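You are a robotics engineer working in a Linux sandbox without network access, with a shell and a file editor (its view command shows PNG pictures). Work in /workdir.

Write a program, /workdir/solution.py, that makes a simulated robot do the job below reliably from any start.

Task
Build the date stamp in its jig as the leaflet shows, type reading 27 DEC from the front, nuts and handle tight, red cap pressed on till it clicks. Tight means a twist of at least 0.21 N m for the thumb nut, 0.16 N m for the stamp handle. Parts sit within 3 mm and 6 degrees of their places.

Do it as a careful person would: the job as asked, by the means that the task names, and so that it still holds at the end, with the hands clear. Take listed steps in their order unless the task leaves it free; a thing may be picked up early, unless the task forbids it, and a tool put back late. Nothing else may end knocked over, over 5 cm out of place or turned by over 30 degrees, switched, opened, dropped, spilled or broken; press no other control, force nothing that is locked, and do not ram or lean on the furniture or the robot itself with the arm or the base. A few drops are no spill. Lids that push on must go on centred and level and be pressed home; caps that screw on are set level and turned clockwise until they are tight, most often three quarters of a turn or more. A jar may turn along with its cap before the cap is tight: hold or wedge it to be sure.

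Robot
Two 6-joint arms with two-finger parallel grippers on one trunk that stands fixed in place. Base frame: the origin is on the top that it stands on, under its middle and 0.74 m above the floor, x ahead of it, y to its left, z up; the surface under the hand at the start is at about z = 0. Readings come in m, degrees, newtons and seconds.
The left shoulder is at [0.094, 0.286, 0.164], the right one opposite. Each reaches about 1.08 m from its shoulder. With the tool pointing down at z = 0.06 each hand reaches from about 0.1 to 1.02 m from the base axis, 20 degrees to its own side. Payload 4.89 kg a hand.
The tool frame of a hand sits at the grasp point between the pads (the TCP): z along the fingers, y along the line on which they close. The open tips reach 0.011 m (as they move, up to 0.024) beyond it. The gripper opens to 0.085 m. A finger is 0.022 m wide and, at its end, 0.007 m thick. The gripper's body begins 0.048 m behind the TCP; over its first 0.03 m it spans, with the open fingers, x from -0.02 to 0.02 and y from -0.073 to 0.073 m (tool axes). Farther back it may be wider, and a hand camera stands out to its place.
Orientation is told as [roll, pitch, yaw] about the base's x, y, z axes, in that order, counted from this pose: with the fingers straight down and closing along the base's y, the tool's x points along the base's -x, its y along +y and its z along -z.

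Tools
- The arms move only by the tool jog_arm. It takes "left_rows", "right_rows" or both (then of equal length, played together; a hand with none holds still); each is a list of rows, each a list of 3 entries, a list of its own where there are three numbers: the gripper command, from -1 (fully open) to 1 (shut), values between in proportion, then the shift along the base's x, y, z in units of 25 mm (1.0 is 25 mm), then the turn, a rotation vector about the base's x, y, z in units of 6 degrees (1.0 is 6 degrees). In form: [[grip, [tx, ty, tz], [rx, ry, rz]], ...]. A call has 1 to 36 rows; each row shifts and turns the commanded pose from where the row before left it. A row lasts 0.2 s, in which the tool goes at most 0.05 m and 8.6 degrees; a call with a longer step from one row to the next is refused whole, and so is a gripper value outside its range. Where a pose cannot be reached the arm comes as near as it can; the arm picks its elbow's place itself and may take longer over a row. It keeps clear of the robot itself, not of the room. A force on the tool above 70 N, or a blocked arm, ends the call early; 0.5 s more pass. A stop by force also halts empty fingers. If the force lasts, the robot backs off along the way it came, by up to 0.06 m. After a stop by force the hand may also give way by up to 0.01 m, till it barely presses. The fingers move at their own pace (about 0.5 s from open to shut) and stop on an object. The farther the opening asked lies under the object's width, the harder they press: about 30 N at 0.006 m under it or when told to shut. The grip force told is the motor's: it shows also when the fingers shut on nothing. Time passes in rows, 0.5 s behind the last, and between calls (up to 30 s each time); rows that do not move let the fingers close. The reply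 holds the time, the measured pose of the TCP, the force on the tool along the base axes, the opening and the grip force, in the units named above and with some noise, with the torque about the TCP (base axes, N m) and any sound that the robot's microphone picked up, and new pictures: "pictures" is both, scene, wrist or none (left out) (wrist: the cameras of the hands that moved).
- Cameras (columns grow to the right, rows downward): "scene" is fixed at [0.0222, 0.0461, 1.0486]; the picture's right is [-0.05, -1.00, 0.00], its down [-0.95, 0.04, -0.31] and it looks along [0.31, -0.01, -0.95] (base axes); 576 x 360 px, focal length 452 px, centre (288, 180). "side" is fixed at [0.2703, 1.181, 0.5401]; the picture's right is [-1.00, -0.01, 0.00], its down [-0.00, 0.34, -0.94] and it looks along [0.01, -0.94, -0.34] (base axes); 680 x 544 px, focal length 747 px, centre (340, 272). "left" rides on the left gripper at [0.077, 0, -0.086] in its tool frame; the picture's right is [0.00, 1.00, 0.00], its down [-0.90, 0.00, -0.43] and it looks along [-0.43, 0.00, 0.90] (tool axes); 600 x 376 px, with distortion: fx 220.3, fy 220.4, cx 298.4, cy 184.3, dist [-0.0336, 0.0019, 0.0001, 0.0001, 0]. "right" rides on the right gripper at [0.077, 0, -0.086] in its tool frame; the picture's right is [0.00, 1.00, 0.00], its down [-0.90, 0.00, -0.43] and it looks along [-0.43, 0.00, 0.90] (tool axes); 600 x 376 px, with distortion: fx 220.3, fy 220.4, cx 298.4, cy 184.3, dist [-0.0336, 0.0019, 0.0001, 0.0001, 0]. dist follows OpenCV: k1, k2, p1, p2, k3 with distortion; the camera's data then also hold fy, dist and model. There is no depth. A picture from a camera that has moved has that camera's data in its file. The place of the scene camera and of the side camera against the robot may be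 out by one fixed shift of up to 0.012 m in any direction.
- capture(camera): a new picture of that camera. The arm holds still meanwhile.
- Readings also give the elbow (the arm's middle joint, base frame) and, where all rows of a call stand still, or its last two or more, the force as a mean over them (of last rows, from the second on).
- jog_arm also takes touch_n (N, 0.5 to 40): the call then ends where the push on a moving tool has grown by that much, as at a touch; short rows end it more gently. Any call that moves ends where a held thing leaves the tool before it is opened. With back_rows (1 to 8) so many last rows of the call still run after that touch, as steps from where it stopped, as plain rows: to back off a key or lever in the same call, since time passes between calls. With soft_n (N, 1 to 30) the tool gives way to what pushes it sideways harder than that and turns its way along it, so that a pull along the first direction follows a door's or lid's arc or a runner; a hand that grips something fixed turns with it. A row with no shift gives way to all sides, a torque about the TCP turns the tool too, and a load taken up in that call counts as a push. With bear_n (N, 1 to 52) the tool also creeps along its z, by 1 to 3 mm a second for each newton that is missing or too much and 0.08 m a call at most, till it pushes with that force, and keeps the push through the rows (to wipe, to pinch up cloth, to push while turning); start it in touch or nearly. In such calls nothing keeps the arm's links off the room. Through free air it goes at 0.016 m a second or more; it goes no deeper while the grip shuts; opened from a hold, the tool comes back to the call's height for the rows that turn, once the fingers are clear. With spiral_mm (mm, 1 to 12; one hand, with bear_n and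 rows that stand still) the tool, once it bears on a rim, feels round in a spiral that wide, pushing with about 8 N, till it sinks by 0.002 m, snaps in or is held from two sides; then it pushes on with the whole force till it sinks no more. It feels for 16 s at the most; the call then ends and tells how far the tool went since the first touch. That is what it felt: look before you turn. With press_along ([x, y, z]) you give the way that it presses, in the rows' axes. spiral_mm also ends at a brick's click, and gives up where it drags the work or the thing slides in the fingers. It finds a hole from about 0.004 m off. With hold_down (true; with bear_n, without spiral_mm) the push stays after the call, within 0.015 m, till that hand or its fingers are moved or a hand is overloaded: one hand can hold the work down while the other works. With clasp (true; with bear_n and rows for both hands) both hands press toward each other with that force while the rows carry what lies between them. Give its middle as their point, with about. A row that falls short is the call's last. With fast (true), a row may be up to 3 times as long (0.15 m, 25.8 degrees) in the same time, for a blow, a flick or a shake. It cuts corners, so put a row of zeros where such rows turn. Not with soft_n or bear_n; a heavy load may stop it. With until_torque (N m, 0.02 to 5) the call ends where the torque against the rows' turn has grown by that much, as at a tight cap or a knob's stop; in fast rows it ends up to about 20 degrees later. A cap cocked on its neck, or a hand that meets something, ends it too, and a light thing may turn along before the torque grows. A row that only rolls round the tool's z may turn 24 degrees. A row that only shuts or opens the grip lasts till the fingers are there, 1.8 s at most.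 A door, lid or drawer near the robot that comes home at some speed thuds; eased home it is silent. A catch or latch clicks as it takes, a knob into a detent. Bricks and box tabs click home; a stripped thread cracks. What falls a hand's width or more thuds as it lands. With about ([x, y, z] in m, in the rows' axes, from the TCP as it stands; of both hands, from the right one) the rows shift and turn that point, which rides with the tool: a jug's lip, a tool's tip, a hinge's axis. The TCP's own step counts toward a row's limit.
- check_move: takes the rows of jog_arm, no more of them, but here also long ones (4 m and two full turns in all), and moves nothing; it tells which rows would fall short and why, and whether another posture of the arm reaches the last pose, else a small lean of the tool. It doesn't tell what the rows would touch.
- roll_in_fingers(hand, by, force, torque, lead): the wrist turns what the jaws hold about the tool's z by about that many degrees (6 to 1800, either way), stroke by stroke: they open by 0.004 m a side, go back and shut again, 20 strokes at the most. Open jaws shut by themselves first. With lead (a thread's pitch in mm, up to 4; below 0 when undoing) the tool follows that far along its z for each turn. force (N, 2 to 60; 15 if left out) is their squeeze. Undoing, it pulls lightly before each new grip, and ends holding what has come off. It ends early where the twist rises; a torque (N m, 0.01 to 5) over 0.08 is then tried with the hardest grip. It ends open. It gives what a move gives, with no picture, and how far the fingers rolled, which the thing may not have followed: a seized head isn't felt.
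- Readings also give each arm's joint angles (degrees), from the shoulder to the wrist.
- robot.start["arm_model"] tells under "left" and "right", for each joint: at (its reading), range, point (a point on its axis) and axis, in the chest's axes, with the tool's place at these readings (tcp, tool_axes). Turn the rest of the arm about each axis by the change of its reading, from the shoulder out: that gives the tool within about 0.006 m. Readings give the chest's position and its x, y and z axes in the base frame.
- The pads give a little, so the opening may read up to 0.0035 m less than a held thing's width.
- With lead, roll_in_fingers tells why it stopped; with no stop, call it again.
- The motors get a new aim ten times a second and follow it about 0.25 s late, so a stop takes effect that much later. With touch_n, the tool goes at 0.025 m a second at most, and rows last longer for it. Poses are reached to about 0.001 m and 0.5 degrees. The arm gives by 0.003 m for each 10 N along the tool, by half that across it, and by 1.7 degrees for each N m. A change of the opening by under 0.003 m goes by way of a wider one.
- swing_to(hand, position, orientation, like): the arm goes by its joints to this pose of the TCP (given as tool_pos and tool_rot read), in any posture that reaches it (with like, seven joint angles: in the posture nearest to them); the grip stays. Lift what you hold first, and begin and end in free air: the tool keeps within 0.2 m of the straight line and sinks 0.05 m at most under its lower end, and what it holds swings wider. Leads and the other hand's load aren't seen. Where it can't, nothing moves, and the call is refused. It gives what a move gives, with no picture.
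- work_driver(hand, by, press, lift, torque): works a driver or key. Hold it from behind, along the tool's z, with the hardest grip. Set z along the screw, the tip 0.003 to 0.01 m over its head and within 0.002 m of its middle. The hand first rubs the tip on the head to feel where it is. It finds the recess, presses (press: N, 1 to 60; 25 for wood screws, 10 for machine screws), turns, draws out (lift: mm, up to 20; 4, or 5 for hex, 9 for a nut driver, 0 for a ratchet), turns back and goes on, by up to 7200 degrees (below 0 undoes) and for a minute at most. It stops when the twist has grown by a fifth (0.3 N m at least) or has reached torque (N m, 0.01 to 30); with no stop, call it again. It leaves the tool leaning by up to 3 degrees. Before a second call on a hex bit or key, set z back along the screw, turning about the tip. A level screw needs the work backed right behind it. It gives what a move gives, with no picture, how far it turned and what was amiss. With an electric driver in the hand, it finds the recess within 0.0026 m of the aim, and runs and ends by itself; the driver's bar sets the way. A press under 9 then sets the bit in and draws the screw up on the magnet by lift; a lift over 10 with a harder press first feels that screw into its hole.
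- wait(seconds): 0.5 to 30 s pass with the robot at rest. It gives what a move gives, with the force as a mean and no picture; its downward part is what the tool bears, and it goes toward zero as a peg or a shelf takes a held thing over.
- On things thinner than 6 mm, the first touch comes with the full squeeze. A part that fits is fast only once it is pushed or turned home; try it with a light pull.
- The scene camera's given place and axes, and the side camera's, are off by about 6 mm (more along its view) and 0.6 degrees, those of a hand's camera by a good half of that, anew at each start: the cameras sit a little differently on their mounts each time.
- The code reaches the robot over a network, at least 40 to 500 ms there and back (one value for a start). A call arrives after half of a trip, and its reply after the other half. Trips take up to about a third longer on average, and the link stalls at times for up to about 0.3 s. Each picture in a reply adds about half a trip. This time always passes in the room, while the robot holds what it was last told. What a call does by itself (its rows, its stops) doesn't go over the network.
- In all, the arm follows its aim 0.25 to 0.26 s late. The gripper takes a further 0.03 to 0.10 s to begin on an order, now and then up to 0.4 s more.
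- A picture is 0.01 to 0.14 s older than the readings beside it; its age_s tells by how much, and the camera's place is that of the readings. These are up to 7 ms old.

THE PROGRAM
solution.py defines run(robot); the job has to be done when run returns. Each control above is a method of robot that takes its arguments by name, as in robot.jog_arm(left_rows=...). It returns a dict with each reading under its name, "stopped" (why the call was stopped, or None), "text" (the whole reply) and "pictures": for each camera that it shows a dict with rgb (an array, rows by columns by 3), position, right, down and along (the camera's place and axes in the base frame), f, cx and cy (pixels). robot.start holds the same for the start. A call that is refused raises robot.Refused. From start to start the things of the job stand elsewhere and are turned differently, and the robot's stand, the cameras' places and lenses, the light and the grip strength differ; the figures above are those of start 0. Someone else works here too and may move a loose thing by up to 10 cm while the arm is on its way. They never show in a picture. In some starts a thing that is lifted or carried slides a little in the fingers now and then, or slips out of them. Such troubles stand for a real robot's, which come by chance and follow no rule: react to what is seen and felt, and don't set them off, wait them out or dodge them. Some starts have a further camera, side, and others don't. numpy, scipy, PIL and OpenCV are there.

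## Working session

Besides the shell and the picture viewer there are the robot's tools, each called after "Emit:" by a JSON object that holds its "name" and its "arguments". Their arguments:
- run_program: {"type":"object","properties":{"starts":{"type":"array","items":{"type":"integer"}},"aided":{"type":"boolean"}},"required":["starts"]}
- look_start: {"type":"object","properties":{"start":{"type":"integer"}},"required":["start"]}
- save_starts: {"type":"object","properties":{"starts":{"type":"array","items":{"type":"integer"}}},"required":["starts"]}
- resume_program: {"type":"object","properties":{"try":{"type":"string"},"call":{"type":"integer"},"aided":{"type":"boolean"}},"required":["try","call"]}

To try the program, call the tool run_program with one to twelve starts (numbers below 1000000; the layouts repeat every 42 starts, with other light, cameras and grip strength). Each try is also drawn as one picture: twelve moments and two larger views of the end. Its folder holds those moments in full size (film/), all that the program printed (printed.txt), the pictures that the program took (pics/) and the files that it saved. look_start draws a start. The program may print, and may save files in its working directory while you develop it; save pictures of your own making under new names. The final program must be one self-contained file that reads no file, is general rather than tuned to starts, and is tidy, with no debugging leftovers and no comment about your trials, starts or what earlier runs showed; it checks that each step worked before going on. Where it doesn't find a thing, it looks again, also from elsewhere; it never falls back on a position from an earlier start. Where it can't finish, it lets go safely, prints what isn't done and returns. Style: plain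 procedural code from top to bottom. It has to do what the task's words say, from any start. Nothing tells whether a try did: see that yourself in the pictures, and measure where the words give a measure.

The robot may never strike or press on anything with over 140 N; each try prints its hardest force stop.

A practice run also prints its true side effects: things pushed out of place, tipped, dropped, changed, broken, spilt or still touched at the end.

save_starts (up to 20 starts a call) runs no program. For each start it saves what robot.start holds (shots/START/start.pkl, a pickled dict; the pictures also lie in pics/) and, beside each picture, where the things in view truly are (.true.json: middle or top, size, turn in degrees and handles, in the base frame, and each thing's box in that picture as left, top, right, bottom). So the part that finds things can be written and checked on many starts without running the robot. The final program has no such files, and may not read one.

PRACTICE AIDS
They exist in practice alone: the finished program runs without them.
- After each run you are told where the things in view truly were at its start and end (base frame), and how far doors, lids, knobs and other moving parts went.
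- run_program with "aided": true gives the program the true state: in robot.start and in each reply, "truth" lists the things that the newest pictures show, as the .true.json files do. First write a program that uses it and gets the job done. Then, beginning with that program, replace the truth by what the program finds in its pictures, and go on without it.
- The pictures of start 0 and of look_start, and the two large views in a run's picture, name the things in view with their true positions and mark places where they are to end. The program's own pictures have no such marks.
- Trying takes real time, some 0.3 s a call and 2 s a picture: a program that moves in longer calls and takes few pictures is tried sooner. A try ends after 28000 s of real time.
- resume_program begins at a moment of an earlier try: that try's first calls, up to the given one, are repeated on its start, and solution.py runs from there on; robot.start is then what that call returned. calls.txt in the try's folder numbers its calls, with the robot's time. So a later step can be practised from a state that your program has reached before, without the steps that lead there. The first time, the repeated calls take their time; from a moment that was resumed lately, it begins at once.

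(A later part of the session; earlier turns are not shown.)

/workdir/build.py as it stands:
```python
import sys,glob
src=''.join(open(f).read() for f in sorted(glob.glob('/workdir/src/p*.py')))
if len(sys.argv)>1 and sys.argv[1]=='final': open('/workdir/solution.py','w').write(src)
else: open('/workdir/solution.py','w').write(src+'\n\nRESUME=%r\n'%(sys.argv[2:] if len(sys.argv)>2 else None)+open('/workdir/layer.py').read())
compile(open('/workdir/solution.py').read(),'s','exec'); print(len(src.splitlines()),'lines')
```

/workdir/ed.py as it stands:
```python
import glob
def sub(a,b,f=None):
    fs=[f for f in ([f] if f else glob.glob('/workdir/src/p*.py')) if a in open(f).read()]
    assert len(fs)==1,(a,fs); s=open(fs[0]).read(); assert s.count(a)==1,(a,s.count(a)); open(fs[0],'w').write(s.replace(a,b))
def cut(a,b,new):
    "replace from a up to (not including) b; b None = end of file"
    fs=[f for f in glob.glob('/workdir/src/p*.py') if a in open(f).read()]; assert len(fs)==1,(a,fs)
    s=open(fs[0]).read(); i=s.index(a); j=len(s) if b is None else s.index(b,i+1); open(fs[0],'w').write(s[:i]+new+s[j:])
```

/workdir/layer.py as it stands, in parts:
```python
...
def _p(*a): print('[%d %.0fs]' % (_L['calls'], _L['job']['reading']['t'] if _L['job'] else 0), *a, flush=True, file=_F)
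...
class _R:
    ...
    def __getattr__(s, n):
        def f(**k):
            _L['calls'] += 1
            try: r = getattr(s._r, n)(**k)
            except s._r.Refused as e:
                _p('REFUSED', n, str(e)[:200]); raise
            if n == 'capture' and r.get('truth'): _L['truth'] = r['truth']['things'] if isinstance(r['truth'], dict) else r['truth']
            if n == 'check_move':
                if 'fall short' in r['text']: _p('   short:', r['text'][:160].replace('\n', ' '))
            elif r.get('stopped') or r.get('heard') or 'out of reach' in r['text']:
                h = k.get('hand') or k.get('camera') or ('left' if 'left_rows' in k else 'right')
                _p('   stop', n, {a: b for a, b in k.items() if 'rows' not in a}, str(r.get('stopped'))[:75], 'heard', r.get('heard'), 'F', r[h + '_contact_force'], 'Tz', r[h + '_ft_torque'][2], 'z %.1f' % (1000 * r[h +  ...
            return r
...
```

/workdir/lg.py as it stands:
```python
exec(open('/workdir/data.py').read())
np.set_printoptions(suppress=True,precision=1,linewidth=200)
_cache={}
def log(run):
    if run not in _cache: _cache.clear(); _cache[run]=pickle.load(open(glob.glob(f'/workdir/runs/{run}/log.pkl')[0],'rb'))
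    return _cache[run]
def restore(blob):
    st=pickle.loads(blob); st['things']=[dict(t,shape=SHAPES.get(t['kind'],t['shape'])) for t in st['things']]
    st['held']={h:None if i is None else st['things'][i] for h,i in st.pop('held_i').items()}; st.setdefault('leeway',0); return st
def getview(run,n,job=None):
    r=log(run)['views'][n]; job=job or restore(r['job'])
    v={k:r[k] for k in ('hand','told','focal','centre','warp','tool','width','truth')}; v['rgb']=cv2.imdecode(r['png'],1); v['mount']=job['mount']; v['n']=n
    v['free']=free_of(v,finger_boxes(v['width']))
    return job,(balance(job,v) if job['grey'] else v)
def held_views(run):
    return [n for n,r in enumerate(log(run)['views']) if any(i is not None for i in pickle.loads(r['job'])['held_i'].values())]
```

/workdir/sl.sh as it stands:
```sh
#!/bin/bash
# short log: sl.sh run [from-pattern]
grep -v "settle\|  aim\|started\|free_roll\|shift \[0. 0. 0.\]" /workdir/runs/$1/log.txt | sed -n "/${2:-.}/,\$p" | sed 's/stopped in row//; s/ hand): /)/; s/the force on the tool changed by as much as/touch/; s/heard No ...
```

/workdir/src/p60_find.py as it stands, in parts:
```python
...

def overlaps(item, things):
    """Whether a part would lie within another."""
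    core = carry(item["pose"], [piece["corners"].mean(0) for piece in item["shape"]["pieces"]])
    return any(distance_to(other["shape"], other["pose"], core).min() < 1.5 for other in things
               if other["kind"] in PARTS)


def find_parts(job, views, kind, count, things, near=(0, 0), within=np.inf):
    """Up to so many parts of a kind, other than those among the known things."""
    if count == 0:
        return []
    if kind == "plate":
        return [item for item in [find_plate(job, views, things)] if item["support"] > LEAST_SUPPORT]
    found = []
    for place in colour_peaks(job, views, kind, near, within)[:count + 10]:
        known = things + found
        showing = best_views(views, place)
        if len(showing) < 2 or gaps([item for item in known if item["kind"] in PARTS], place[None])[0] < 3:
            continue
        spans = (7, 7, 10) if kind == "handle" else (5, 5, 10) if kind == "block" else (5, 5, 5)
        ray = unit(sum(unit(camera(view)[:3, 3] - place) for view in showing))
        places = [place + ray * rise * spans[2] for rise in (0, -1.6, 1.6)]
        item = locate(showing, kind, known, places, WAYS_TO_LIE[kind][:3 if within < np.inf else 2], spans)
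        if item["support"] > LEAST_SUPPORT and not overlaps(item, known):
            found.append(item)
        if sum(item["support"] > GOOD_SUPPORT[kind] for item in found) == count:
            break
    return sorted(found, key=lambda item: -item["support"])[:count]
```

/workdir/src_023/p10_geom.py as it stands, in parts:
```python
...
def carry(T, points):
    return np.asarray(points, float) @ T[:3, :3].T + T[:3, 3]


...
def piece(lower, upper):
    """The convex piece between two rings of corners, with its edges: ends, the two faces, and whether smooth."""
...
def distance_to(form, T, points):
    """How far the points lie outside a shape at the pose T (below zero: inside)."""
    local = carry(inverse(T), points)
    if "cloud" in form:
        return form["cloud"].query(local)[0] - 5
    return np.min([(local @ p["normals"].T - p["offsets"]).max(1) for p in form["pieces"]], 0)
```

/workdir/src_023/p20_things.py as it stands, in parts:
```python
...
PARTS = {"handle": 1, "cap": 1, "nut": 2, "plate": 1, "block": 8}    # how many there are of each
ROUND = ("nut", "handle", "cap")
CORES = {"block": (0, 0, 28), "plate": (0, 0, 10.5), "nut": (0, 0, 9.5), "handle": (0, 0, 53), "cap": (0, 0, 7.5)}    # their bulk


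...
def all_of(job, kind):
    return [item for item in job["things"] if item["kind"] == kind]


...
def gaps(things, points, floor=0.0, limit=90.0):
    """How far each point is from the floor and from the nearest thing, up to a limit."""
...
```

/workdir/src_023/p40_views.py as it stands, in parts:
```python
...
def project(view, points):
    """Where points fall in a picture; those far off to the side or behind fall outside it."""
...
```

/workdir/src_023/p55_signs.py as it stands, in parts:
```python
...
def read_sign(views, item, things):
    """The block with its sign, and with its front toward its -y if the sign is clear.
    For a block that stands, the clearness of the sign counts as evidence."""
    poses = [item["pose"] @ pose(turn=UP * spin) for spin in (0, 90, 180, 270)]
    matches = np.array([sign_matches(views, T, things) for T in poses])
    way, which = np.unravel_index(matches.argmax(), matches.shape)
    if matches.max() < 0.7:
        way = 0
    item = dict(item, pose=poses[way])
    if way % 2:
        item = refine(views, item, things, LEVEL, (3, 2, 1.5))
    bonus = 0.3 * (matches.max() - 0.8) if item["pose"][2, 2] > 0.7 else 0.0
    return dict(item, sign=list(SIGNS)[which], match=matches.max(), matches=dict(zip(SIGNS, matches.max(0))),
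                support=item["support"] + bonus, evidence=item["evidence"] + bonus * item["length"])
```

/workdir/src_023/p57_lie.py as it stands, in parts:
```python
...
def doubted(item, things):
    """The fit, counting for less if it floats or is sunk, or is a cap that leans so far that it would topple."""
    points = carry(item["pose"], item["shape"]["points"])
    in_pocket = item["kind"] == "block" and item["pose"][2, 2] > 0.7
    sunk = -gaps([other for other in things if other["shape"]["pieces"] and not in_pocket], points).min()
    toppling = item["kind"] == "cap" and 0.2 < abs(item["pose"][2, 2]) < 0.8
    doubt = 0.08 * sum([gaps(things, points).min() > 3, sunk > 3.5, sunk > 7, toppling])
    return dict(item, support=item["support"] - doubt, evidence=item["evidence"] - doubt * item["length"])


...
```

```bash
cd /workdir; ./sl.sh 026_start143 "==== step handle" 220 | grep -v "^\[[0-9]* [0-9]*s\]        [bjflnp]" | sed -n '/install handle/,$p' | head -70
```

```text
[484 747s] == install handle
[484 747s]  plan cpu 0.3 right direct=True plain=True w34 open52 cost-0.3 lean 0 roll 21 grip [ 0.   0.  68.1]
[490 753s]  sight v[94, 95] handle at [ 280.  -314.9   44.4] tilt 0 s0.61  ERR [-0.   0.1 -0.6] tilt 0 cpu 0.2
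[490 753s]  plan cpu 0.1 right direct=True plain=True w34 open52 cost-0.3 lean 0 roll 25 grip [ 0.   0.  68.1]
[494 756s]  confirm handle at [ 280.  -314.7   44.4] tilt 0 s0.62  ERR [-0.   0.3 -0.6] tilt 0
[498 763s]  grasp width 33.6 in_hand [-0.2  0.  68.7]
[507 777s]    stop jog_arm {'touch_n': 4}  9 (right)touch   F [-0.3, 0.7, 0.1] Tz 0.0 z 135.8  
[507 779s]  lower_onto True
[525 837s]    stop jog_arm {'until_torque': 0.08}  18 (right)snug; the co  F [0.9, 0.4, 0.0] Tz -0.12 z 130.3  
[525 841s]  run_down 8.2 z 130.3
[526 841s]    stop roll_in_fingers {'hand': 'right', 'by': 540, 'lead': 1.25, 'torque': 0.22} the twist at the wrist rose to the torque asked for  F [0.0, -0.7, -0.8] Tz 0.02 z 130.4  2.0
[526 852s]  tighten True
[534 859s]  sits_right v[99, 100] True [0.5 0.4 0. ]  ERR [-0.5  0.4 -0.7] tilt 0
[534 859s] ==== step red cap real 1055 cpu 37
[534 859s] == install red cap
[534 859s]  plan cpu 0.6 right direct=False plain=False w31 open49 cost7.1 lean 12 roll 36 grip [-1.8  0.  26.7]
[540 866s]  sight v[101, 102] cap at [ 279.8 -372.6   15.5] tilt 0 s0.88  ERR [-0.2  0.4 -0.5] tilt 0 cpu 0.1
[540 866s]  plan cpu 0.1 right direct=False plain=False w31 open49 cost7.1 lean 12 roll 44 grip [-1.7 -0.6 26.7]
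[544 870s]  confirm cap at [ 279.9 -372.7   15.5] tilt 0 s0.89  ERR [-0.1  0.3 -0.5] tilt 0
[548 876s]  grasp width 31.5 in_hand [-6.6  0.  26. ]
[553 882s]    stop jog_arm {'touch_n': 4}  13 (right)touch  F [-1.8, 0.2, -0.8] Tz 0.02 z 26.7  
[556 889s]  set_down [ 344.7 -482.9   56.8] cpu 0.3
[556 889s]  plan cpu 0.1 right direct=True plain=True w31 open49 cost-0.3 lean 0 roll 61 grip [ 0.   0.  25.8]
[562 894s]  sight v[104, 105] cap at [ 339.5 -484.8    7.5] tilt 0 s0.92  ERR [-0.5  0.2 -0.5] tilt 0 cpu 0.1
[562 894s]  plan cpu 0.1 right direct=True plain=True w31 open49 cost-0.3 lean 0 roll 93 grip [ 0.   0.  25.8]
[566 897s]  confirm cap at [ 339.4 -484.8    7.5] tilt 0 s0.93  ERR [-0.6  0.2 -0.5] tilt 0
[570 904s]  grasp width 31.7 in_hand [-0.5  0.  25.3]
[580 917s]    stop jog_arm {'touch_n': 4}  7 (right)touch   F [0.2, -0.6, 0.6] Tz 0.01 z 155.0  
[580 919s]  lower_onto True
[582 938s]  press_home False
[591 946s]  sits_right v[109, 110] True [ 0.7 -0.4  0. ]  ERR [ 0.   0.5 -0.5] tilt 0
[591 946s]  plan cpu 0.2 right direct=True plain=True w31 open49 cost-0.0 lean 0 roll 42 grip [ 0.   0.  25.8]
[597 951s] sight raised the cap is not where it was
[606 958s] search_near cpu 1 [310.   -3.5 136.5] []
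[646 992s] survey cpu 6 {'left': 609, 'right': -633, 'back': 715} views 128
[646 992s]        handle at [310.5  -4.   98.3] tilt 0 s0.62  ERR [ 0.5 -0.  -0.7] tilt 0
[646 992s]        case at [310.3 239.6  13. ] tilt 0 s0.86  ERR [ 0.3 -0.4  0. ] tilt 0
[686 1029s] survey cpu 6 {'left': 609, 'right': -633, 'back': 715} views 140
[686 1029s]        handle at [310.5  -4.   98.3] tilt 0 s0.62  ERR [ 0.5 -0.  -0.7] tilt 0
[686 1029s]        case at [310.3 239.6  13. ] tilt 0 s0.85  ERR [ 0.3 -0.4  0. ] tilt 0
[726 1067s] survey cpu 7 {'left': 609, 'right': -633, 'back': 714} views 152
[726 1067s]        handle at [310.5  -4.   98.3] tilt 0 s0.62  ERR [ 0.5 -0.  -0.7] tilt 0
[726 1067s]        case at [310.2 239.6  13. ] tilt 0 s0.85  ERR [ 0.2 -0.4  0. ] tilt 0
[726 1067s]        cap at [ 504.2 -249.   118.7] tilt 89 s0.47  ERR [ 194.2 -245.   -18.3] tilt 0
[726 1067s]  plan cpu 0.6 right direct=False plain=False w31 open49 cost16.3 lean 7 roll -39 grip [-3.4 19.   6.5]
[732 1083s]  sight v[152, 153] cap at [ 529.  -230.3   88.1] tilt 88 s0.62  ERR [ 219.  -226.3  -48.9] tilt 0 cpu 0.8
[732 1083s]  plan cpu 0.1 right direct=False plain=False w31 open49 cost10.1 lean 54 roll 153 grip [ 0.5  2.9 28.1]
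[736 1088s] confirm raised the cap has moved
[736 1088s] grasp raised the cap has moved
[777 1126s] survey cpu 5 {'left': 609, 'right': -633, 'back': 714} views 167
[777 1126s]        handle at [310.5  -4.   98.3] tilt 0 s0.62  ERR [ 0.5 -0.  -0.7] tilt 0
[777 1126s]        case at [310.3 239.7  13. ] tilt 0 s0.85  ERR [ 0.3 -0.3  0. ] tilt 0
[817 1161s] survey cpu 5 {'left': 609, 'right': -633, 'back': 715} views 179
[817 1161s]        handle at [310.5  -4.   98.3] tilt 0 s0.62  ERR [ 0.5 -0.  -0.7] tilt 0
[817 1161s]        case at [310.4 239.6  13. ] tilt 0 s0.85  ERR [ 0.4 -0.4  0. ] tilt 0
[857 1197s] survey cpu 7 {'left': 609, 'right': -633, 'back': 715} views 191
[857 1197s]        handle at [310.5  -4.   98.3] tilt 0 s0.62  ERR [ 0.5 -0.  -0.7] tilt 0
[857 1197s]        case at [310.2 239.5  13. ] tilt 0 s0.84  ERR [ 0.2 -0.5  0. ] tilt 0
[897 1236s] survey cpu 5 {'left': 609, 'right': -633, 'back': 714} views 203
[897 1236s]        handle at [310.5  -4.   98.3] tilt 0 s0.62  ERR [ 0.5 -0.  -0.7] tilt 0
[897 1236s]        case at [310.3 239.7  13. ] tilt 0 s0.85  ERR [ 0.3 -0.3  0. ] tilt 0
[937 1272s] survey cpu 5 {'left': 609, 'right': -633, 'back': 715} views 215
[937 1272s]        handle at [310.5  -4.   98.3] tilt 0 s0.62  ERR [ 0.5 -0.  -0.7] tilt 0
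[937 1272s]        case at [310.2 239.5  13. ] tilt 0 s0.85  ERR [ 0.2 -0.5  0. ] tilt 0
[977 1308s] survey cpu 5 {'left': 609, 'right': -633, 'back': 715} views 227
[977 1308s]        handle at [310.5  -4.   98.3] tilt 0 s0.62  ERR [ 0.5 -0.  -0.7] tilt 0
[977 1308s]        case at [310.3 239.5  13. ] tilt 0 s0.86  ERR [ 0.3 -0.5  0. ] tilt 0
[977 1308s]        cap at [ 496.8 -199.1  133.3] tilt 36 s0.48  ERR [ 186.8 -195.1   -3.7] tilt 0
[977 1308s]  plan cpu 0.5 right direct=False plain=False w31 open49 cost8.8 lean 4 roll 3 grip [-0.5  2.9 28.1]
[983 1317s] sight raised the cap is not where it was
```

```bash
cd /workdir; sed -n 1,22p runs/026_start147/log.txt | cut -c1-150; ./sl.sh 026_start147 "==== step type block E" 200 | sed -n 1,40p | cut -c1-150
```

```text
[60 68s] calibrate 0.22 n=18 [(array([0.7, 4.5, 0.5]), array([ 0. , -0. ,  0.3])), (array([ 5. , -1.8, -3.5]), array([-0.4, -0.1,  0.1]))]
[60 68s] survey cpu 21 {'left': 609, 'right': -633, 'back': 757} views 18
[60 68s]        jig at [359.9  -5.2  14. ] tilt 0 s0.00  ERR [-0.1 -0.2 -0. ] tilt 0
[60 68s]        frame at [360.   -5.2  50.5] tilt 0 s0.00  ERR [ 0.  -0.2  2.5] tilt 0 dyaw 0.0
[60 68s]        board at [ 360.  -285.4   10.5] tilt 0 s0.75  ERR [ 0.  -0.4 -0.5] tilt 0
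[60 68s]        case at [394.7 252.8  13. ] tilt 0 s0.69  ERR [-0.3 -0.2  0. ] tilt 0
[60 68s]        leaflet at [ 602.1 -266.4  132.5] tilt 0 s0.64  ERR [ 1.1 -5.4 -0.5] tilt 0
[60 68s]        handle at [ 330.3 -315.2   44.7] tilt 0 s0.69  ERR [ 0.3 -0.2 -0.3] tilt 0
[60 68s]        cap at [ 360.7 -437.4    7.5] tilt 0 s0.96  ERR [ 0.7 -0.4 -0.5] tilt 0
[60 68s]        nut at [ 329.1 -211.3   15.5] tilt 0 s0.81  ERR [ 0.1 -0.3 -0.5] tilt 0
[60 68s]        nut at [ 330.1 -255.3   15.5] tilt 0 s0.80  ERR [ 0.1 -0.3 -0.5] tilt 0
[60 68s]        plate at [ 248.3 -308.3   11. ] tilt 0 s0.86  ERR [ 0.3 -0.3 -0. ] tilt 0 dyaw -0.1
[60 68s]        blockE at [361.1 197.6  26.5] tilt 0 s0.87 m0.91  ERR [ 0.1 -0.4  0.5] tilt 0 dyaw 0.4
[60 68s]        block7 at [307.1 336.7  20. ] tilt 0 s0.79 m0.91  ERR [ 0.1 -0.3  0. ] tilt 0 dyaw 0.2
[60 68s]        blockD at [423.5 231.6  26.6] tilt 0 s0.79 m0.83  ERR [-0.5 -0.4  0.6] tilt 0 dyaw 1.2
[60 68s]        block5 at [421.  193.7  26.6] tilt 0 s0.78 m0.85  ERR [-0.  -0.3  0.6] tilt 0 dyaw 0.5
[60 68s]        blockC at [368.6 311.5  26. ] tilt 0 s0.78 m0.90  ERR [-0.4 -0.5 -0. ] tilt 0 dyaw 0.5
[60 68s]        block2 at [468.1 119.3  20. ] tilt 0 s0.77 m0.92  ERR [0.1 0.3 0. ] tilt 0 dyaw -0.7
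[60 68s]        blockN at [425.9 269.3  26.8] tilt 0 s0.76 m0.85  ERR [-0.1 -0.7  0.8] tilt 0 dyaw 1.6
[60 68s]        blockN at [364.8 225.4  38.8] tilt 90 s0.69 m0.32  ERR [  0.8 -10.6  12.8] tilt 0 dyaw 56.8
[60 68s] ==== step type block 2 real 117 cpu 21
[60 68s] == install type block 2
[176 249s] ==== step type block E real 259 cpu 28
[176 249s] == install type block E
[176 249s]  plan cpu 4.2 None
[182 260s]  sight v[42, 43] blockE at [361.2 197.5  26.5] tilt 0 s0.78 m0.89  ERR [ 0.2 -0.5  0.5] tilt 0 dyaw 0.1 cpu 0.2
[182 260s]  plan cpu 4.3 None
[182 260s]  plan cpu 3.9 None
[182 260s] grasp raised no hand gets at the block
[191 277s] search_near cpu 0 [361.2 197.5  26.5] ['block5 at [421.  193.7  26.6] tilt 0 s0.78 m0.85', 'blockC at [368.6 311.5  26. ] tilt 0 s0.78 m0.9
[191 277s]  plan cpu 3.7 None
[197 286s]  sight v[47, 48] blockE at [361.5 197.9  26.8] tilt 0 s0.85 m0.93  ERR [ 0.5 -0.1  0.8] tilt 0 dyaw 0.9 cpu 0.2
[197 286s]  plan cpu 3.7 None
[197 286s]  plan cpu 3.7 None
[197 286s] grasp raised no hand gets at the block
[235 330s] survey cpu 11 {'left': 609, 'right': -633, 'back': 759} views 61
[235 330s]        jig at [359.9  -5.2  14. ] tilt 0 s0.00  ERR [-0.1 -0.2 -0. ] tilt 0
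[235 330s]        frame at [360.3  -5.6  50.5] tilt 0 s0.00  ERR [ 0.3 -0.6  2.5] tilt 0 dyaw -0.2
[235 330s]        block7 at [360.5  23.6  34. ] tilt 0 s0.78 m0.92  ERR [-0.5 -0.4  0. ] tilt 0 dyaw -0.1
[235 330s]        blockD at [359.5 -10.1  34. ] tilt 0 s0.78 m0.93  ERR [-0.5 -0.1  0. ] tilt 0 dyaw -0.1
[235 330s]        block2 at [359.8  48.4  34. ] tilt 0 s0.76 m0.93  ERR [-0.2  0.4  0. ] tilt 0 dyaw -0.4
[235 330s]        board at [ 360.2 -285.3   10.5] tilt 0 s0.82  ERR [ 0.2 -0.3 -0.5] tilt 0
[235 330s]        case at [394.7 252.6  13. ] tilt 0 s0.83  ERR [-0.3 -0.4  0. ] tilt 0
[235 330s]        leaflet at [ 604.3 -262.9  132.5] tilt 0 s0.59  ERR [ 3.3 -1.9 -0.5] tilt 0
[235 330s]        handle at [ 330.3 -315.3   44.4] tilt 0 s0.68  ERR [ 0.3 -0.3 -0.6] tilt 0
[235 330s]        cap at [ 360.8 -437.2    7.5] tilt 0 s0.96  ERR [ 0.8 -0.2 -0.5] tilt 0
[235 330s]        nut at [ 329.2 -211.3   15.5] tilt 0 s0.81  ERR [ 0.2 -0.3 -0.5] tilt 0
[235 330s]        nut at [ 330.3 -255.1   15.5] tilt 0 s0.80  ERR [ 0.3 -0.1 -0.5] tilt 0
[235 330s]        plate at [ 248.4 -308.3   11.1] tilt 0 s0.86  ERR [ 0.4 -0.3  0.1] tilt 0 dyaw -0.1
[235 330s]        blockE at [361.3 197.6  26.4] tilt 0 s0.86 m0.88  ERR [ 0.3 -0.4  0.4] tilt 0 dyaw 0.9
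[235 330s]        block5 at [421.2 193.6  26.1] tilt 0 s0.82 m0.86  ERR [ 0.2 -0.4  0.1] tilt 0 dyaw 0.4
[235 330s]        block1 at [363.8 235.5  26.3] tilt 0 s0.80 m0.89  ERR [-0.2 -0.5  0.3] tilt 0 dyaw 0.7
[235 330s]        blockC at [368.8 311.3  26.4] tilt 0 s0.80 m0.90  ERR [-0.2 -0.7  0.4] tilt 0 dyaw 0.6
[235 330s]        blockN at [426.2 269.6  26.2] tilt 0 s0.74 m0.80  ERR [ 0.2 -0.4  0.2] tilt 0 dyaw -0.2
[235 330s]  plan cpu 0.0 left direct=True plain=True w24 open42 cost-0.0 lean 0 roll 102 grip [ 0.   0.  47.8]
[243 350s]  sight v[61, 62] blockE at [361.1 198.2  26. ] tilt 0 s0.82 m0.89  ERR [0.1 0.2 0. ] tilt 0 dyaw 0.6 cpu 0.3
[243 350s]  plan cpu 0.0 left direct=True plain=True w24 open42 cost-0.3 lean 0 roll 102 grip [ 0.   0.  47.8]
[247 354s]  confirm blockE at [361.2 198.2  26. ] tilt 0 s0.85 m0.91  ERR [ 0.2  0.2 -0. ] tilt 0 dyaw 0.5
[251 361s]  grasp width 24.4 in_hand [ 0.1  0.  48.5]
[262 375s]    stop jog_arm {'touch_n': 8}  14 (left)touch   F [-1.0, -0.2, 0.6] Tz -0.04 z 62.5  
[262 379s]  lower_onto True
[271 387s]  sits_right v[66, 67] True [0.7 0.8 0.6]  ERR [-0.5  0.   0. ] tilt 0 dyaw 0.4
```

```bash
cd /workdir; cat > e1.py <<'E'
exec(open('/workdir/ed.py').read())
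cut('def overlaps(item, things):','def find_parts','''def rivals(kind, things):
    """The parts that one of a kind cannot share its place with: all but the one whose stud goes into it."""
    return [item for item in things if item["kind"] in PARTS and not (item["fitted"] and item["kind"] == STUD_OF.get(kind))]


def overlaps(item, things):
    """Whether a part would lie within another."""
    core = carry(item["pose"], [piece["corners"].mean(0) for piece in item["shape"]["pieces"]])
    return any(distance_to(other["shape"], other["pose"], core).min() < 1.5 for other in rivals(item["kind"], things))


''')
sub('gaps([item for item in known if item["kind"] in PARTS], place[None])[0] < 3','gaps(rivals(kind, known), place[None])[0] < 3')
sub('''ROUND = ("nut", "handle", "cap")
''','''ROUND = ("nut", "handle", "cap")
STUD_OF = {"handle": "plate", "cap": "handle"}                        # whose stud goes into a part
''')
sub('''    doubt = 0.08 * sum([gaps(things, points).min() > 3, sunk > 3.5, sunk > 7, toppling])
''','''    afloat = gaps([other for other in things if other["kind"] != "leaflet"], points).min()
    doubt = 0.08 * sum([afloat > 3, afloat > 12, afloat > 24, sunk > 3.5, sunk > 7, toppling])
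''')
sub('''    For a block that stands, the clearness of the sign counts as evidence."""''','''    The clearness of the sign counts as evidence; a block that lies may show less of it."""''')
sub('''    bonus = 0.3 * (matches.max() - 0.8) if item["pose"][2, 2] > 0.7 else 0.0
''','''    bonus = 0.3 * (matches.max() - 0.8 if item["pose"][2, 2] > 0.7 else np.clip(matches.max() - 0.6, -0.3, 0))
''')
s=open('layer.py').read()
s=s.replace("""            if n == 'check_move':""","""            if 'bear_n' in k: _p('   bear', {a: b for a, b in k.items() if 'rows' not in a}, r['text'][:900].replace('\\n', ' | '))
            if n == 'check_move':""")
open('layer.py','w').write(s)
E
python3 e1.py; cat t9.py; python3 build.py dev 026_start143 534; grep -h "press_home" -B2 runs/02[056]_*/log.txt | grep -v "started\|lower" | cut -c1-200
```

```text
exec(open('/workdir/lg.py').read())
def sv(run):
    L=log(run); job=restore(L['states'][0][2]); job['things']=[t for t in job['things'] if t['kind'] not in PARTS]
    V=[getview(run,n,job)[1] for n,r in enumerate(L['views']) if r['call']<=L['states'][0][1]]
    truth=list({(t['name'],tuple(t['centre'])):t for v in V for t in v['truth']}.values()) or _things(int(run.split('start')[1])%42)
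    return job,V,truth
if __name__=='__main__':
  for pat in sys.argv[1:]:
    for run in sorted(os.path.basename(p) for p in glob.glob('/workdir/runs/'+pat+'*')):
        job,V,truth=sv(run); o=run
        for kind,n in PARTS.items():
            t0=time.time(); F=find_parts(job,V,kind,n,job['things']); job['things']+=F; o+=' %s(%d/%d %.0fs)'%(kind[:3],len(F),n,time.time()-t0)
            for it in F:
                t,e=cmp(it,truth); tl=angle(it['pose'][:3,2],UP)
                if kind=='block': o+=' %s%s'%(it['sign'],'' if NAME[t['name'].split()[-1]]==it['sign'] else '!')
                o+=('%.2f'%it['support'])[1:]+('?' if t is None else '' if np.linalg.norm(e)<3 and abs(tl-t.get('tilt',0))<5 else '[%s %.0f/%.0f]'%(e.round(),tl,t.get('tilt',0)))
        print(o)
1878 lines
[641 1095s]    stop jog_arm {'bear_n': 16} None heard snap F [-2.7, -4.2, 15.7] Tz -0.01 z 154.8  
[641 1098s]  press_home True
--
[672 1035s]  press_home True
--
[730 1198s]    stop jog_arm {'bear_n': 16} None heard snap F [1.4, -2.9, 14.9] Tz 0.03 z 154.0  
[730 1200s]  press_home True
--
[832 1430s]    stop jog_arm {'bear_n': 16} None heard snap F [-2.6, -4.2, 15.4] Tz -0.01 z 155.1  
[832 1432s]  press_home True
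--
[735 1275s]    stop jog_arm {'bear_n': 16} None heard snap F [-2.2, -2.9, 16.5] Tz 0.0 z 154.6  
[735 1278s]  press_home True
--
[603 931s]    stop jog_arm {'bear_n': 16} None heard snap F [-0.6, -2.6, 16.3] Tz 0.01 z 153.4  
[603 933s]  press_home True
--
[601 1003s]  press_home True
--
[691 1013s]  press_home True
--
[634 884s]    stop jog_arm {'bear_n': 16} None heard snap F [-1.4, -5.1, 14.4] Tz 0.02 z 151.3  
[634 886s]  press_home True
--
[645 1016s]    stop jog_arm {'bear_n': 16} None heard snap F [-0.2, -0.7, 15.3] Tz 0.0 z 154.3  
[645 1018s]  press_home True
--
[645 904s]    stop jog_arm {'bear_n': 16} None heard snap F [-4.7, -2.4, 15.8] Tz 0.01 z 154.9  
[645 906s]  press_home True
--
[724 1056s]    stop jog_arm {'bear_n': 16} None heard snap F [-2.4, -7.0, 14.9] Tz 0.0 z 153.9  
[724 1058s]  press_home True
--
[800 1287s]    stop jog_arm {'bear_n': 16} None heard snap F [-1.6, -3.4, 15.3] Tz 0.01 z 154.2  
[800 1290s]  press_home True
--
[600 1017s]    stop jog_arm {'bear_n': 16} None heard snap F [-2.7, -2.2, 15.7] Tz -0.01 z 154.3  
[600 1019s]  press_home True
--
[704 1165s]  press_home True
--
[582 938s]  press_home False
--
[549 812s]    stop jog_arm {'bear_n': 16} None heard snap F [-4.1, -3.5, 14.5] Tz -0.01 z 154.0  
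[549 814s]  press_home True
--
[601 1114s]    stop jog_arm {'bear_n': 16} None heard snap F [-3.6, -3.1, 15.8] Tz 0.01 z 152.2  
[601 1116s]  press_home True
--
[631 1096s]    stop jog_arm {'bear_n': 16} None heard snap F [-3.5, 2.5, 14.9] Tz -0.02 z 152.9  
[631 1099s]  press_home True
--
[830 1300s]    stop jog_arm {'bear_n': 16} None heard snap F [-4.5, -2.6, 14.7] Tz 0.05 z 152.2  
[830 1302s]  press_home True
--
[641 973s]    stop jog_arm {'bear_n': 16} None heard snap F [-0.4, -3.8, 16.7] Tz 0.0 z 153.4  
[641 976s]  press_home True
--
[748 1179s]  press_home True
--
[658 1019s]  press_home True
```

Emit:
{"name": "resume_program", "arguments": {"try": "026_start143", "call": 534, "aided": true}}

```text
start 143: the program ran to its end; ended at 1395 s after 596 calls; force stops 0; side effects: none; picture: runs/027_start143/film.png
truly, at the start (base frame, m): type block letter c middle [0.28, 0.297, 0.026], turned -90.0 degrees; type block seven middle [0.156, 0.193, 0.02], turned -7.0 degrees; type block letter e middle [0.28, 0.183, 0.026], turned -90.0 degrees; type block two middle [0.433, 0.264, 0.02], turned 166.0 degrees; type block letter d middle [0.34, 0.221, 0.026], turned -90.0 degrees; stamp top plate middle [0.424, -0.237, 0.015], turned -53.0 degrees; thumb nut middle [0.263, -0.208, 0.016], turned -40.0 degrees; thumb nut middle [0.28, -0.255, 0.016], turned -90.0 degrees; stamp handle middle [0.28, -0.315, 0.045], turned -90.0 degrees; red handle cap middle [0.28, -0.373, 0.016], turned -90.0 degrees; date stamp leaflet middle [0.605, -0.275, 0.133], turned -90.0 degrees; green staff t-shirt middle [0.557, 0.143, 0.044]; stamp parts board middle [0.31, -0.285, 0.011], turned -90.0 degrees; stamp frame middle [0.31, -0.005, 0.048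], turned -90.0 degrees; type block letter n middle [0.34, 0.259, 0.026], turned -90.0 degrees; blue stamp jig middle [0.31, -0.005, 0.014], turned -90.0 degrees
truly, at the end (base frame, m): type block letter c middle [0.311, -0.058, 0.034], turned -90.0 degrees; type block seven middle [0.311, 0.024, 0.034], turned -90.0 degrees; type block letter e middle [0.311, -0.034, 0.034], turned -90.0 degrees; type block two middle [0.31, 0.048, 0.034], turned -90.0 degrees; type block letter d middle [0.311, -0.01, 0.034], turned -90.0 degrees; stamp top plate middle [0.311, -0.004, 0.067], turned 90.0 degrees; thumb nut middle [0.31, 0.077, 0.069], turned -93.0 degrees; thumb nut middle [0.31, -0.087, 0.075], turned 134.0 degrees; stamp handle middle [0.28, -0.315, 0.045], turned -92.0 degrees; red handle cap middle [0.31, -0.003, 0.077], turned 9.0 degrees; date stamp leaflet middle [0.605, -0.275, 0.133], turned -90.0 degrees; type block letter n middle [0.34, 0.259, 0.026], turned -89.0 degrees; stamp parts board middle [0.31, -0.285, 0.011], turned -90.0 degrees; type case middle [0.31, 0.24, 0.013], turned -89.0 degrees; type block one middle [0.28, 0.221, 0.026], turned -89.0 degrees; type block five middle [0.341, 0.183, 0.026], turned -89.0 degrees
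red cap: the fingers met something on the way to the cap; looking again
red cap: the fingers met something on the way to the cap; looking again
red cap: the cap is not where it was; looking again
Stopped the red cap is not in sight
```

```bash
cd /workdir; for r in runs/02[056]_*; do echo "$r"; sed -n '/step red cap/,$p' $r/log.txt | grep -B7 "press_home" | grep "stop\|started\|settle\|press_home" | tail -5| sed 's/stopped in row//; s/ hand): /)/; s/the force on the tool changed by as much as/touch/;' | cut -c1-170; done 2>&1 | grep -v "^--" | head -130
```

```text
runs/020_start112
runs/020_start115
[640 1093s]    stop jog_arm {'touch_n': 4}  7 (right)touch  heard None F [-0.8, 0.4, 0.6] Tz 0.01 z 156.1  
[640 1095s]   started True [1.  0.5 0.3]
[640 1095s]   started True [1.  0.5 0.3]
[641 1095s]    stop jog_arm {'bear_n': 16} None heard snap F [-2.7, -4.2, 15.7] Tz -0.01 z 154.8  
[641 1098s]  press_home True
runs/020_start117
[671 1032s]    stop jog_arm {'touch_n': 4}  6 (right)touch  heard None F [0.5, 0.3, 0.8] Tz 0.02 z 161.1  
[671 1034s]   started False [0.4 5.2 0.3]
[672 1034s]    stop jog_arm {'bear_n': 8, 'spiral_mm': 3}  3 (right)it sank and bears again, or is held from two heard snap F [0.2, -0.1, -0.6] Tz 0.0 z 155.2  
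[672 1035s]   started True [ 1.  -0.7  0.2]
[672 1035s]  press_home True
runs/020_start121
[729 1196s]    stop jog_arm {'touch_n': 4}  7 (right)touch  heard None F [0.1, -1.0, 0.6] Tz 0.01 z 155.2  
[729 1198s]   started True [0.2 0.1 0. ]
[729 1198s]   started True [0.2 0.1 0. ]
[730 1198s]    stop jog_arm {'bear_n': 16} None heard snap F [1.4, -2.9, 14.9] Tz 0.03 z 154.0  
[730 1200s]  press_home True
runs/020_start122
[831 1428s]    stop jog_arm {'touch_n': 4}  7 (right)touch  heard None F [-0.4, 0.1, 0.5] Tz 0.0 z 156.3  
[831 1430s]   started True [1.  0.6 0.3]
[831 1430s]   started True [1.  0.6 0.3]
[832 1430s]    stop jog_arm {'bear_n': 16} None heard snap F [-2.6, -4.2, 15.4] Tz -0.01 z 155.1  
[832 1432s]  press_home True
runs/020_start86
[734 1273s]    stop jog_arm {'touch_n': 4}  7 (right)touch  heard None F [-0.8, -0.4, 1.4] Tz 0.0 z 155.9  
[734 1275s]   started True [0.3 0.6 0.2]
[734 1275s]   started True [0.3 0.6 0.2]
[735 1275s]    stop jog_arm {'bear_n': 16} None heard snap F [-2.2, -2.9, 16.5] Tz 0.0 z 154.6  
[735 1278s]  press_home True
runs/020_start92
[602 929s]    stop jog_arm {'touch_n': 4}  7 (right)touch  heard None F [0.0, -0.5, 0.7] Tz -0.02 z 154.6  
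[602 931s]   started True [0.1 0.2 0.1]
[602 931s]   started True [0.1 0.2 0.1]
[603 931s]    stop jog_arm {'bear_n': 16} None heard snap F [-0.6, -2.6, 16.3] Tz 0.01 z 153.4  
[603 933s]  press_home True
runs/020_start98
[600 1000s]    stop jog_arm {'touch_n': 4}  5 (right)touch  heard None F [1.4, 0.7, 0.7] Tz -0.02 z 160.0  
[600 1001s]   started False [0.2 5.  0.4]
[601 1001s]    stop jog_arm {'bear_n': 8, 'spiral_mm': 3}  3 (right)it sank and bears again, or is held from two heard snap F [0.9, 0.4, 1.4] Tz 0.02 z 154.4  
[601 1003s]   started True [ 0.4 -0.6  0.3]
[601 1003s]  press_home True
runs/025_start133
[690 1008s]    stop jog_arm {'touch_n': 4}  6 (right)touch  heard None F [1.2, 0.4, -0.2] Tz 0.02 z 158.1  
[690 1010s]   started False [0.5 4.5 0.5]
[691 1010s]    stop jog_arm {'bear_n': 8, 'spiral_mm': 3}  3 (right)it sank and bears again, or is held from two heard snap F [0.7, 0.2, -3.2] Tz -0.07 z 152.8  
[691 1013s]   started True [ 0.5 -0.8  0.4]
[691 1013s]  press_home True
runs/025_start135
[633 881s]    stop jog_arm {'touch_n': 4}  7 (right)touch  heard None F [0.4, 0.3, 0.9] Tz -0.01 z 152.4  
[633 884s]   started True [ 0.4 -2.2  0.2]
[633 884s]   started True [ 0.4 -2.2  0.2]
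[634 884s]    stop jog_arm {'bear_n': 16} None heard snap F [-1.4, -5.1, 14.4] Tz 0.02 z 151.3  
[634 886s]  press_home True
runs/025_start136
[644 1013s]    stop jog_arm {'touch_n': 4}  7 (right)touch  heard None F [0.1, 0.1, 1.4] Tz 0.01 z 155.3  
[644 1016s]   started True [0.4 0.  0.2]
[644 1016s]   started True [0.4 0.  0.2]
[645 1016s]    stop jog_arm {'bear_n': 16} None heard snap F [-0.2, -0.7, 15.3] Tz 0.0 z 154.3  
[645 1018s]  press_home True
runs/025_start137
[644 902s]    stop jog_arm {'touch_n': 4}  7 (right)touch  heard None F [0.2, 0.3, 0.9] Tz 0.01 z 156.2  
[644 904s]   started True [0.3 0.2 0.2]
[644 904s]   started True [0.3 0.2 0.2]
[645 904s]    stop jog_arm {'bear_n': 16} None heard snap F [-4.7, -2.4, 15.8] Tz 0.01 z 154.9  
[645 906s]  press_home True
runs/025_start138
[722 1048s]   started False [0.3 5.5 0.2]
[723 1048s]    stop jog_arm {'bear_n': 8, 'spiral_mm': 3}  3 (right)it sank and bears again, or is held from two heard None F [0.4, -1.6, 1.2] Tz -0.02 z 155.3  
[723 1056s]   started True [1.7 0.5 0.6]
[724 1056s]    stop jog_arm {'bear_n': 16} None heard snap F [-2.4, -7.0, 14.9] Tz 0.0 z 153.9  
[724 1058s]  press_home True
runs/025_start139
[799 1285s]    stop jog_arm {'touch_n': 4}  7 (right)touch  heard None F [-0.8, -0.2, 0.1] Tz 0.0 z 155.4  
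[799 1287s]   started True [0.9 0.2 0.3]
[799 1287s]   started True [0.9 0.2 0.3]
[800 1287s]    stop jog_arm {'bear_n': 16} None heard snap F [-1.6, -3.4, 15.3] Tz 0.01 z 154.2  
[800 1290s]  press_home True
runs/025_start141
[599 1014s]    stop jog_arm {'touch_n': 4}  7 (right)touch  heard None F [-0.3, 0.3, 1.0] Tz 0.02 z 155.6  
[599 1017s]   started True [0.5 0.5 0.2]
[599 1017s]   started True [0.5 0.5 0.2]
[600 1017s]    stop jog_arm {'bear_n': 16} None heard snap F [-2.7, -2.2, 15.7] Tz -0.01 z 154.3  
[600 1019s]  press_home True
runs/025_start142
[703 1161s]    stop jog_arm {'touch_n': 4}  5 (right)touch  heard None F [1.2, 0.1, -0.1] Tz -0.01 z 161.2  
[703 1163s]   started False [0.5 5.  0.2]
[704 1163s]    stop jog_arm {'bear_n': 8, 'spiral_mm': 3}  3 (right)it sank and bears again, or is held from two heard snap F [-0.1, 0.3, 1.2] Tz -0.01 z 155.2  
[704 1165s]   started True [ 0.2 -1.   0.3]
[704 1165s]  press_home True
runs/026_start143
[579 917s]   settle n0 [ 0.2  0.5 -0.3] [-0.  -0.1 -0.2]
[580 917s]    stop jog_arm {'touch_n': 4}  7 (right)touch  heard None F [0.2, -0.6, 0.6] Tz 0.01 z 155.0  
[580 919s]   started True [0.5 0.7 0.2]
[580 919s]   started True [0.5 0.7 0.2]
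[582 938s]  press_home False
runs/026_start144
[548 809s]    stop jog_arm {'touch_n': 4}  7 (right)touch  heard None F [0.2, 0.0, 0.0] Tz 0.0 z 155.5  
[548 812s]   started True [0.1 0.6 0.4]
[548 812s]   started True [0.1 0.6 0.4]
[549 812s]    stop jog_arm {'bear_n': 16} None heard snap F [-4.1, -3.5, 14.5] Tz -0.01 z 154.0  
[549 814s]  press_home True
runs/026_start145
[600 1111s]    stop jog_arm {'touch_n': 4}  7 (right)touch  heard None F [-0.6, 0.3, 1.2] Tz 0.04 z 155.1  
[600 1114s]   started True [0.2 0.5 0.4]
[600 1114s]   started True [0.2 0.5 0.4]
[601 1114s]    stop jog_arm {'bear_n': 16} None heard snap F [-3.6, -3.1, 15.8] Tz 0.01 z 152.2  
[601 1116s]  press_home True
runs/026_start147
[629 1089s]   started False [0.7 4.5 0.3]
[630 1089s]    stop jog_arm {'bear_n': 8, 'spiral_mm': 3}  3 (right)it sank and bears again, or is held from two heard None F [-0.8, 1.9, 0.3] Tz -0.01 z 154.0  
[630 1096s]   started True [ 1.1 -0.6  0.6]
[631 1096s]    stop jog_arm {'bear_n': 16} None heard snap F [-3.5, 2.5, 14.9] Tz -0.02 z 152.9  
[631 1099s]  press_home True
runs/026_start148
[829 1298s]    stop jog_arm {'touch_n': 4}  7 (right)touch  heard None F [-1.6, -0.2, 1.4] Tz -0.01 z 155.3  
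[829 1300s]   started True [0.5 0.3 0.3]
[829 1300s]   started True [0.5 0.3 0.3]
[830 1300s]    stop jog_arm {'bear_n': 16} None heard snap F [-4.5, -2.6, 14.7] Tz 0.05 z 152.2  
[830 1302s]  press_home True
runs/026_start149
[640 972s]    stop jog_arm {'touch_n': 4}  7 (right)touch  heard None F [-0.2, 1.1, 0.4] Tz 0.0 z 154.6  
[640 973s]   started True [0.3 0.2 0.2]
[640 973s]   started True [0.3 0.2 0.2]
[641 973s]    stop jog_arm {'bear_n': 16} None heard snap F [-0.4, -3.8, 16.7] Tz 0.0 z 153.4  
[641 976s]  press_home True
runs/026_start150
[747 1175s]    stop jog_arm {'touch_n': 4}  4 (right)touch  heard None F [-0.4, 0.1, 0.6] Tz -0.03 z 159.7  
[747 1177s]   started False [0.7 5.4 0.4]
```

```bash
cd /workdir; cat > t32.py <<'E'
exec(open('/workdir/lg.py').read())
for run in ['026_start143','026_start144','026_start145','026_start147','025_start135','025_start136','026_start148']:
    L=log(run); V=L['views']
    n=110 if run.endswith('143') else len(V)-1
    print(run,[{k:v for k,v in t.items() if k not in('box','name','size')} for t in V[n]['truth'] if 'cap' in t['name'] or 'stamp handle' in t['name']])
ims=[]
for run,ns in (('026_start143',(107,108,109,110)),('026_start144',[len(log('026_start144')['views'])+k for k in (-4,-3,-2,-1)])):
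    row=[]
    for n in ns:
        job,v=getview(run,n); h=all_of(job,'handle')[0]
        c=project(v,carry(h['pose'],(0,0,70))); x,y=int(c[0]),int(c[1])
        im=cv2.copyMakeBorder(v['rgb'],80,80,80,80,0)[y+20:y+140,x+20:x+140]
        row.append(cv2.resize(im,None,fx=3.3,fy=3.3,interpolation=cv2.INTER_CUBIC))
    ims.append(np.hstack(row))
cv2.imwrite('v/a.png',np.vstack(ims)[...,::-1])
E
python3 t32.py; sed -n '/566 897/,/591 946/p' runs/026_start143/log.txt | cut -c1-200; sed -n 575,586p runs/026_start143/calls.txt
```

```text
026_start143 [{'centre': [0.31, -0.004, 0.099], 'yaw': 95.0, 'tilt': 0, 'foot_top_z': [0.062, 0.135]}, {'centre': [0.31, -0.004, 0.137], 'yaw': -74.0, 'tilt': 0, 'foot_top_z': [0.129, 0.144]}]
026_start144 [{'centre': [0.36, -0.004, 0.099], 'yaw': 143.0, 'tilt': 0, 'foot_top_z': [0.062, 0.135]}, {'centre': [0.36, -0.004, 0.136], 'yaw': -32.0, 'tilt': 0, 'foot_top_z': [0.128, 0.143]}]
026_start145 [{'centre': [0.36, 0.045, 0.099], 'yaw': 161.0, 'tilt': 0, 'foot_top_z': [0.062, 0.135]}, {'centre': [0.36, 0.045, 0.136], 'yaw': -30.0, 'tilt': 0, 'foot_top_z': [0.128, 0.143]}]
026_start147 [{'centre': [0.361, -0.005, 0.099], 'yaw': 133.0, 'tilt': 0, 'foot_top_z': [0.062, 0.135]}, {'centre': [0.361, -0.005, 0.136], 'yaw': -64.0, 'tilt': 0, 'foot_top_z': [0.128, 0.143]}]
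025_start135 [{'centre': [0.36, 0.045, 0.099], 'yaw': 109.0, 'tilt': 0, 'foot_top_z': [0.062, 0.135]}, {'centre': [0.36, 0.045, 0.136], 'yaw': 11.0, 'tilt': 0, 'foot_top_z': [0.128, 0.143]}]
025_start136 [{'centre': [0.31, -0.005, 0.099], 'yaw': 146.0, 'tilt': 0, 'foot_top_z': [0.062, 0.135]}, {'centre': [0.31, -0.005, 0.136], 'yaw': 102.0, 'tilt': 0, 'foot_top_z': [0.128, 0.143]}]
026_start148 [{'centre': [0.26, -0.105, 0.099], 'yaw': -139.0, 'tilt': 0, 'foot_top_z': [0.062, 0.135]}, {'centre': [0.26, -0.105, 0.136], 'yaw': 73.0, 'tilt': 0, 'foot_top_z': [0.128, 0.143]}]
[566 897s]  confirm cap at [ 339.4 -484.8    7.5] tilt 0 s0.93  ERR [-0.6  0.2 -0.5] tilt 0
[569 902s]   settle n1 [-0.7 -0.   0.7] [-0.2 -0.3  0.1]
[570 904s]  grasp width 31.7 in_hand [-0.5  0.  25.3]
[574 910s]   load v107 shift [0. 0. 0.] turn [0. 0. 0.]  ERR [ 0.3  0.4 -4.8] tilt 1 Fz 0.4
[574 910s]   aim [  0.    0.2 -42.7] base [310.3  -4.3  62. ]  ERR [-0.7  0.7 -0.7] tilt 0
[577 916s]   settle n2 [ 0.5 -0.1 -0. ] [ 0.1 -0.2 -0.2]
[578 916s]   load v108 shift [0. 0. 0.] turn [0. 0. 0.]  ERR [-0.2  0.7 -4.5] tilt 0 Fz -0.1
[578 916s]   aim [ -0.3   0.3 -11. ] base [310.5  -4.   62. ]  ERR [-0.5  1.  -0.7] tilt 0
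[579 917s]   settle n0 [ 0.2  0.5 -0.3] [-0.  -0.1 -0.2]
[580 917s]    stop jog_arm {'touch_n': 4} stopped in row 7 (right hand): the force on the tool changed by as much as  heard None F [0.2, -0.6, 0.6] Tz 0.01 z 155.0  
[580 919s]   started True [0.5 0.7 0.2]
[580 919s]   started True [0.5 0.7 0.2]
[580 919s]  lower_onto True
[582 938s]  press_home False
[591 946s]  sits_right v[109, 110] True [ 0.7 -0.4  0. ]  ERR [ 0.   0.5 -0.5] tilt 0
575 913.0 s jog_arm
576 914.3 s jog_arm
577 915.6 s jog_arm
578 915.8 s capture
579 917.0 s jog_arm
580 919.0 s jog_arm
581 921.3 s jog_arm
582 938.2 s jog_arm
583 939.7 s jog_arm
584 941.2 s jog_arm
585 942.1 s jog_arm
586 942.3 s check_move
```

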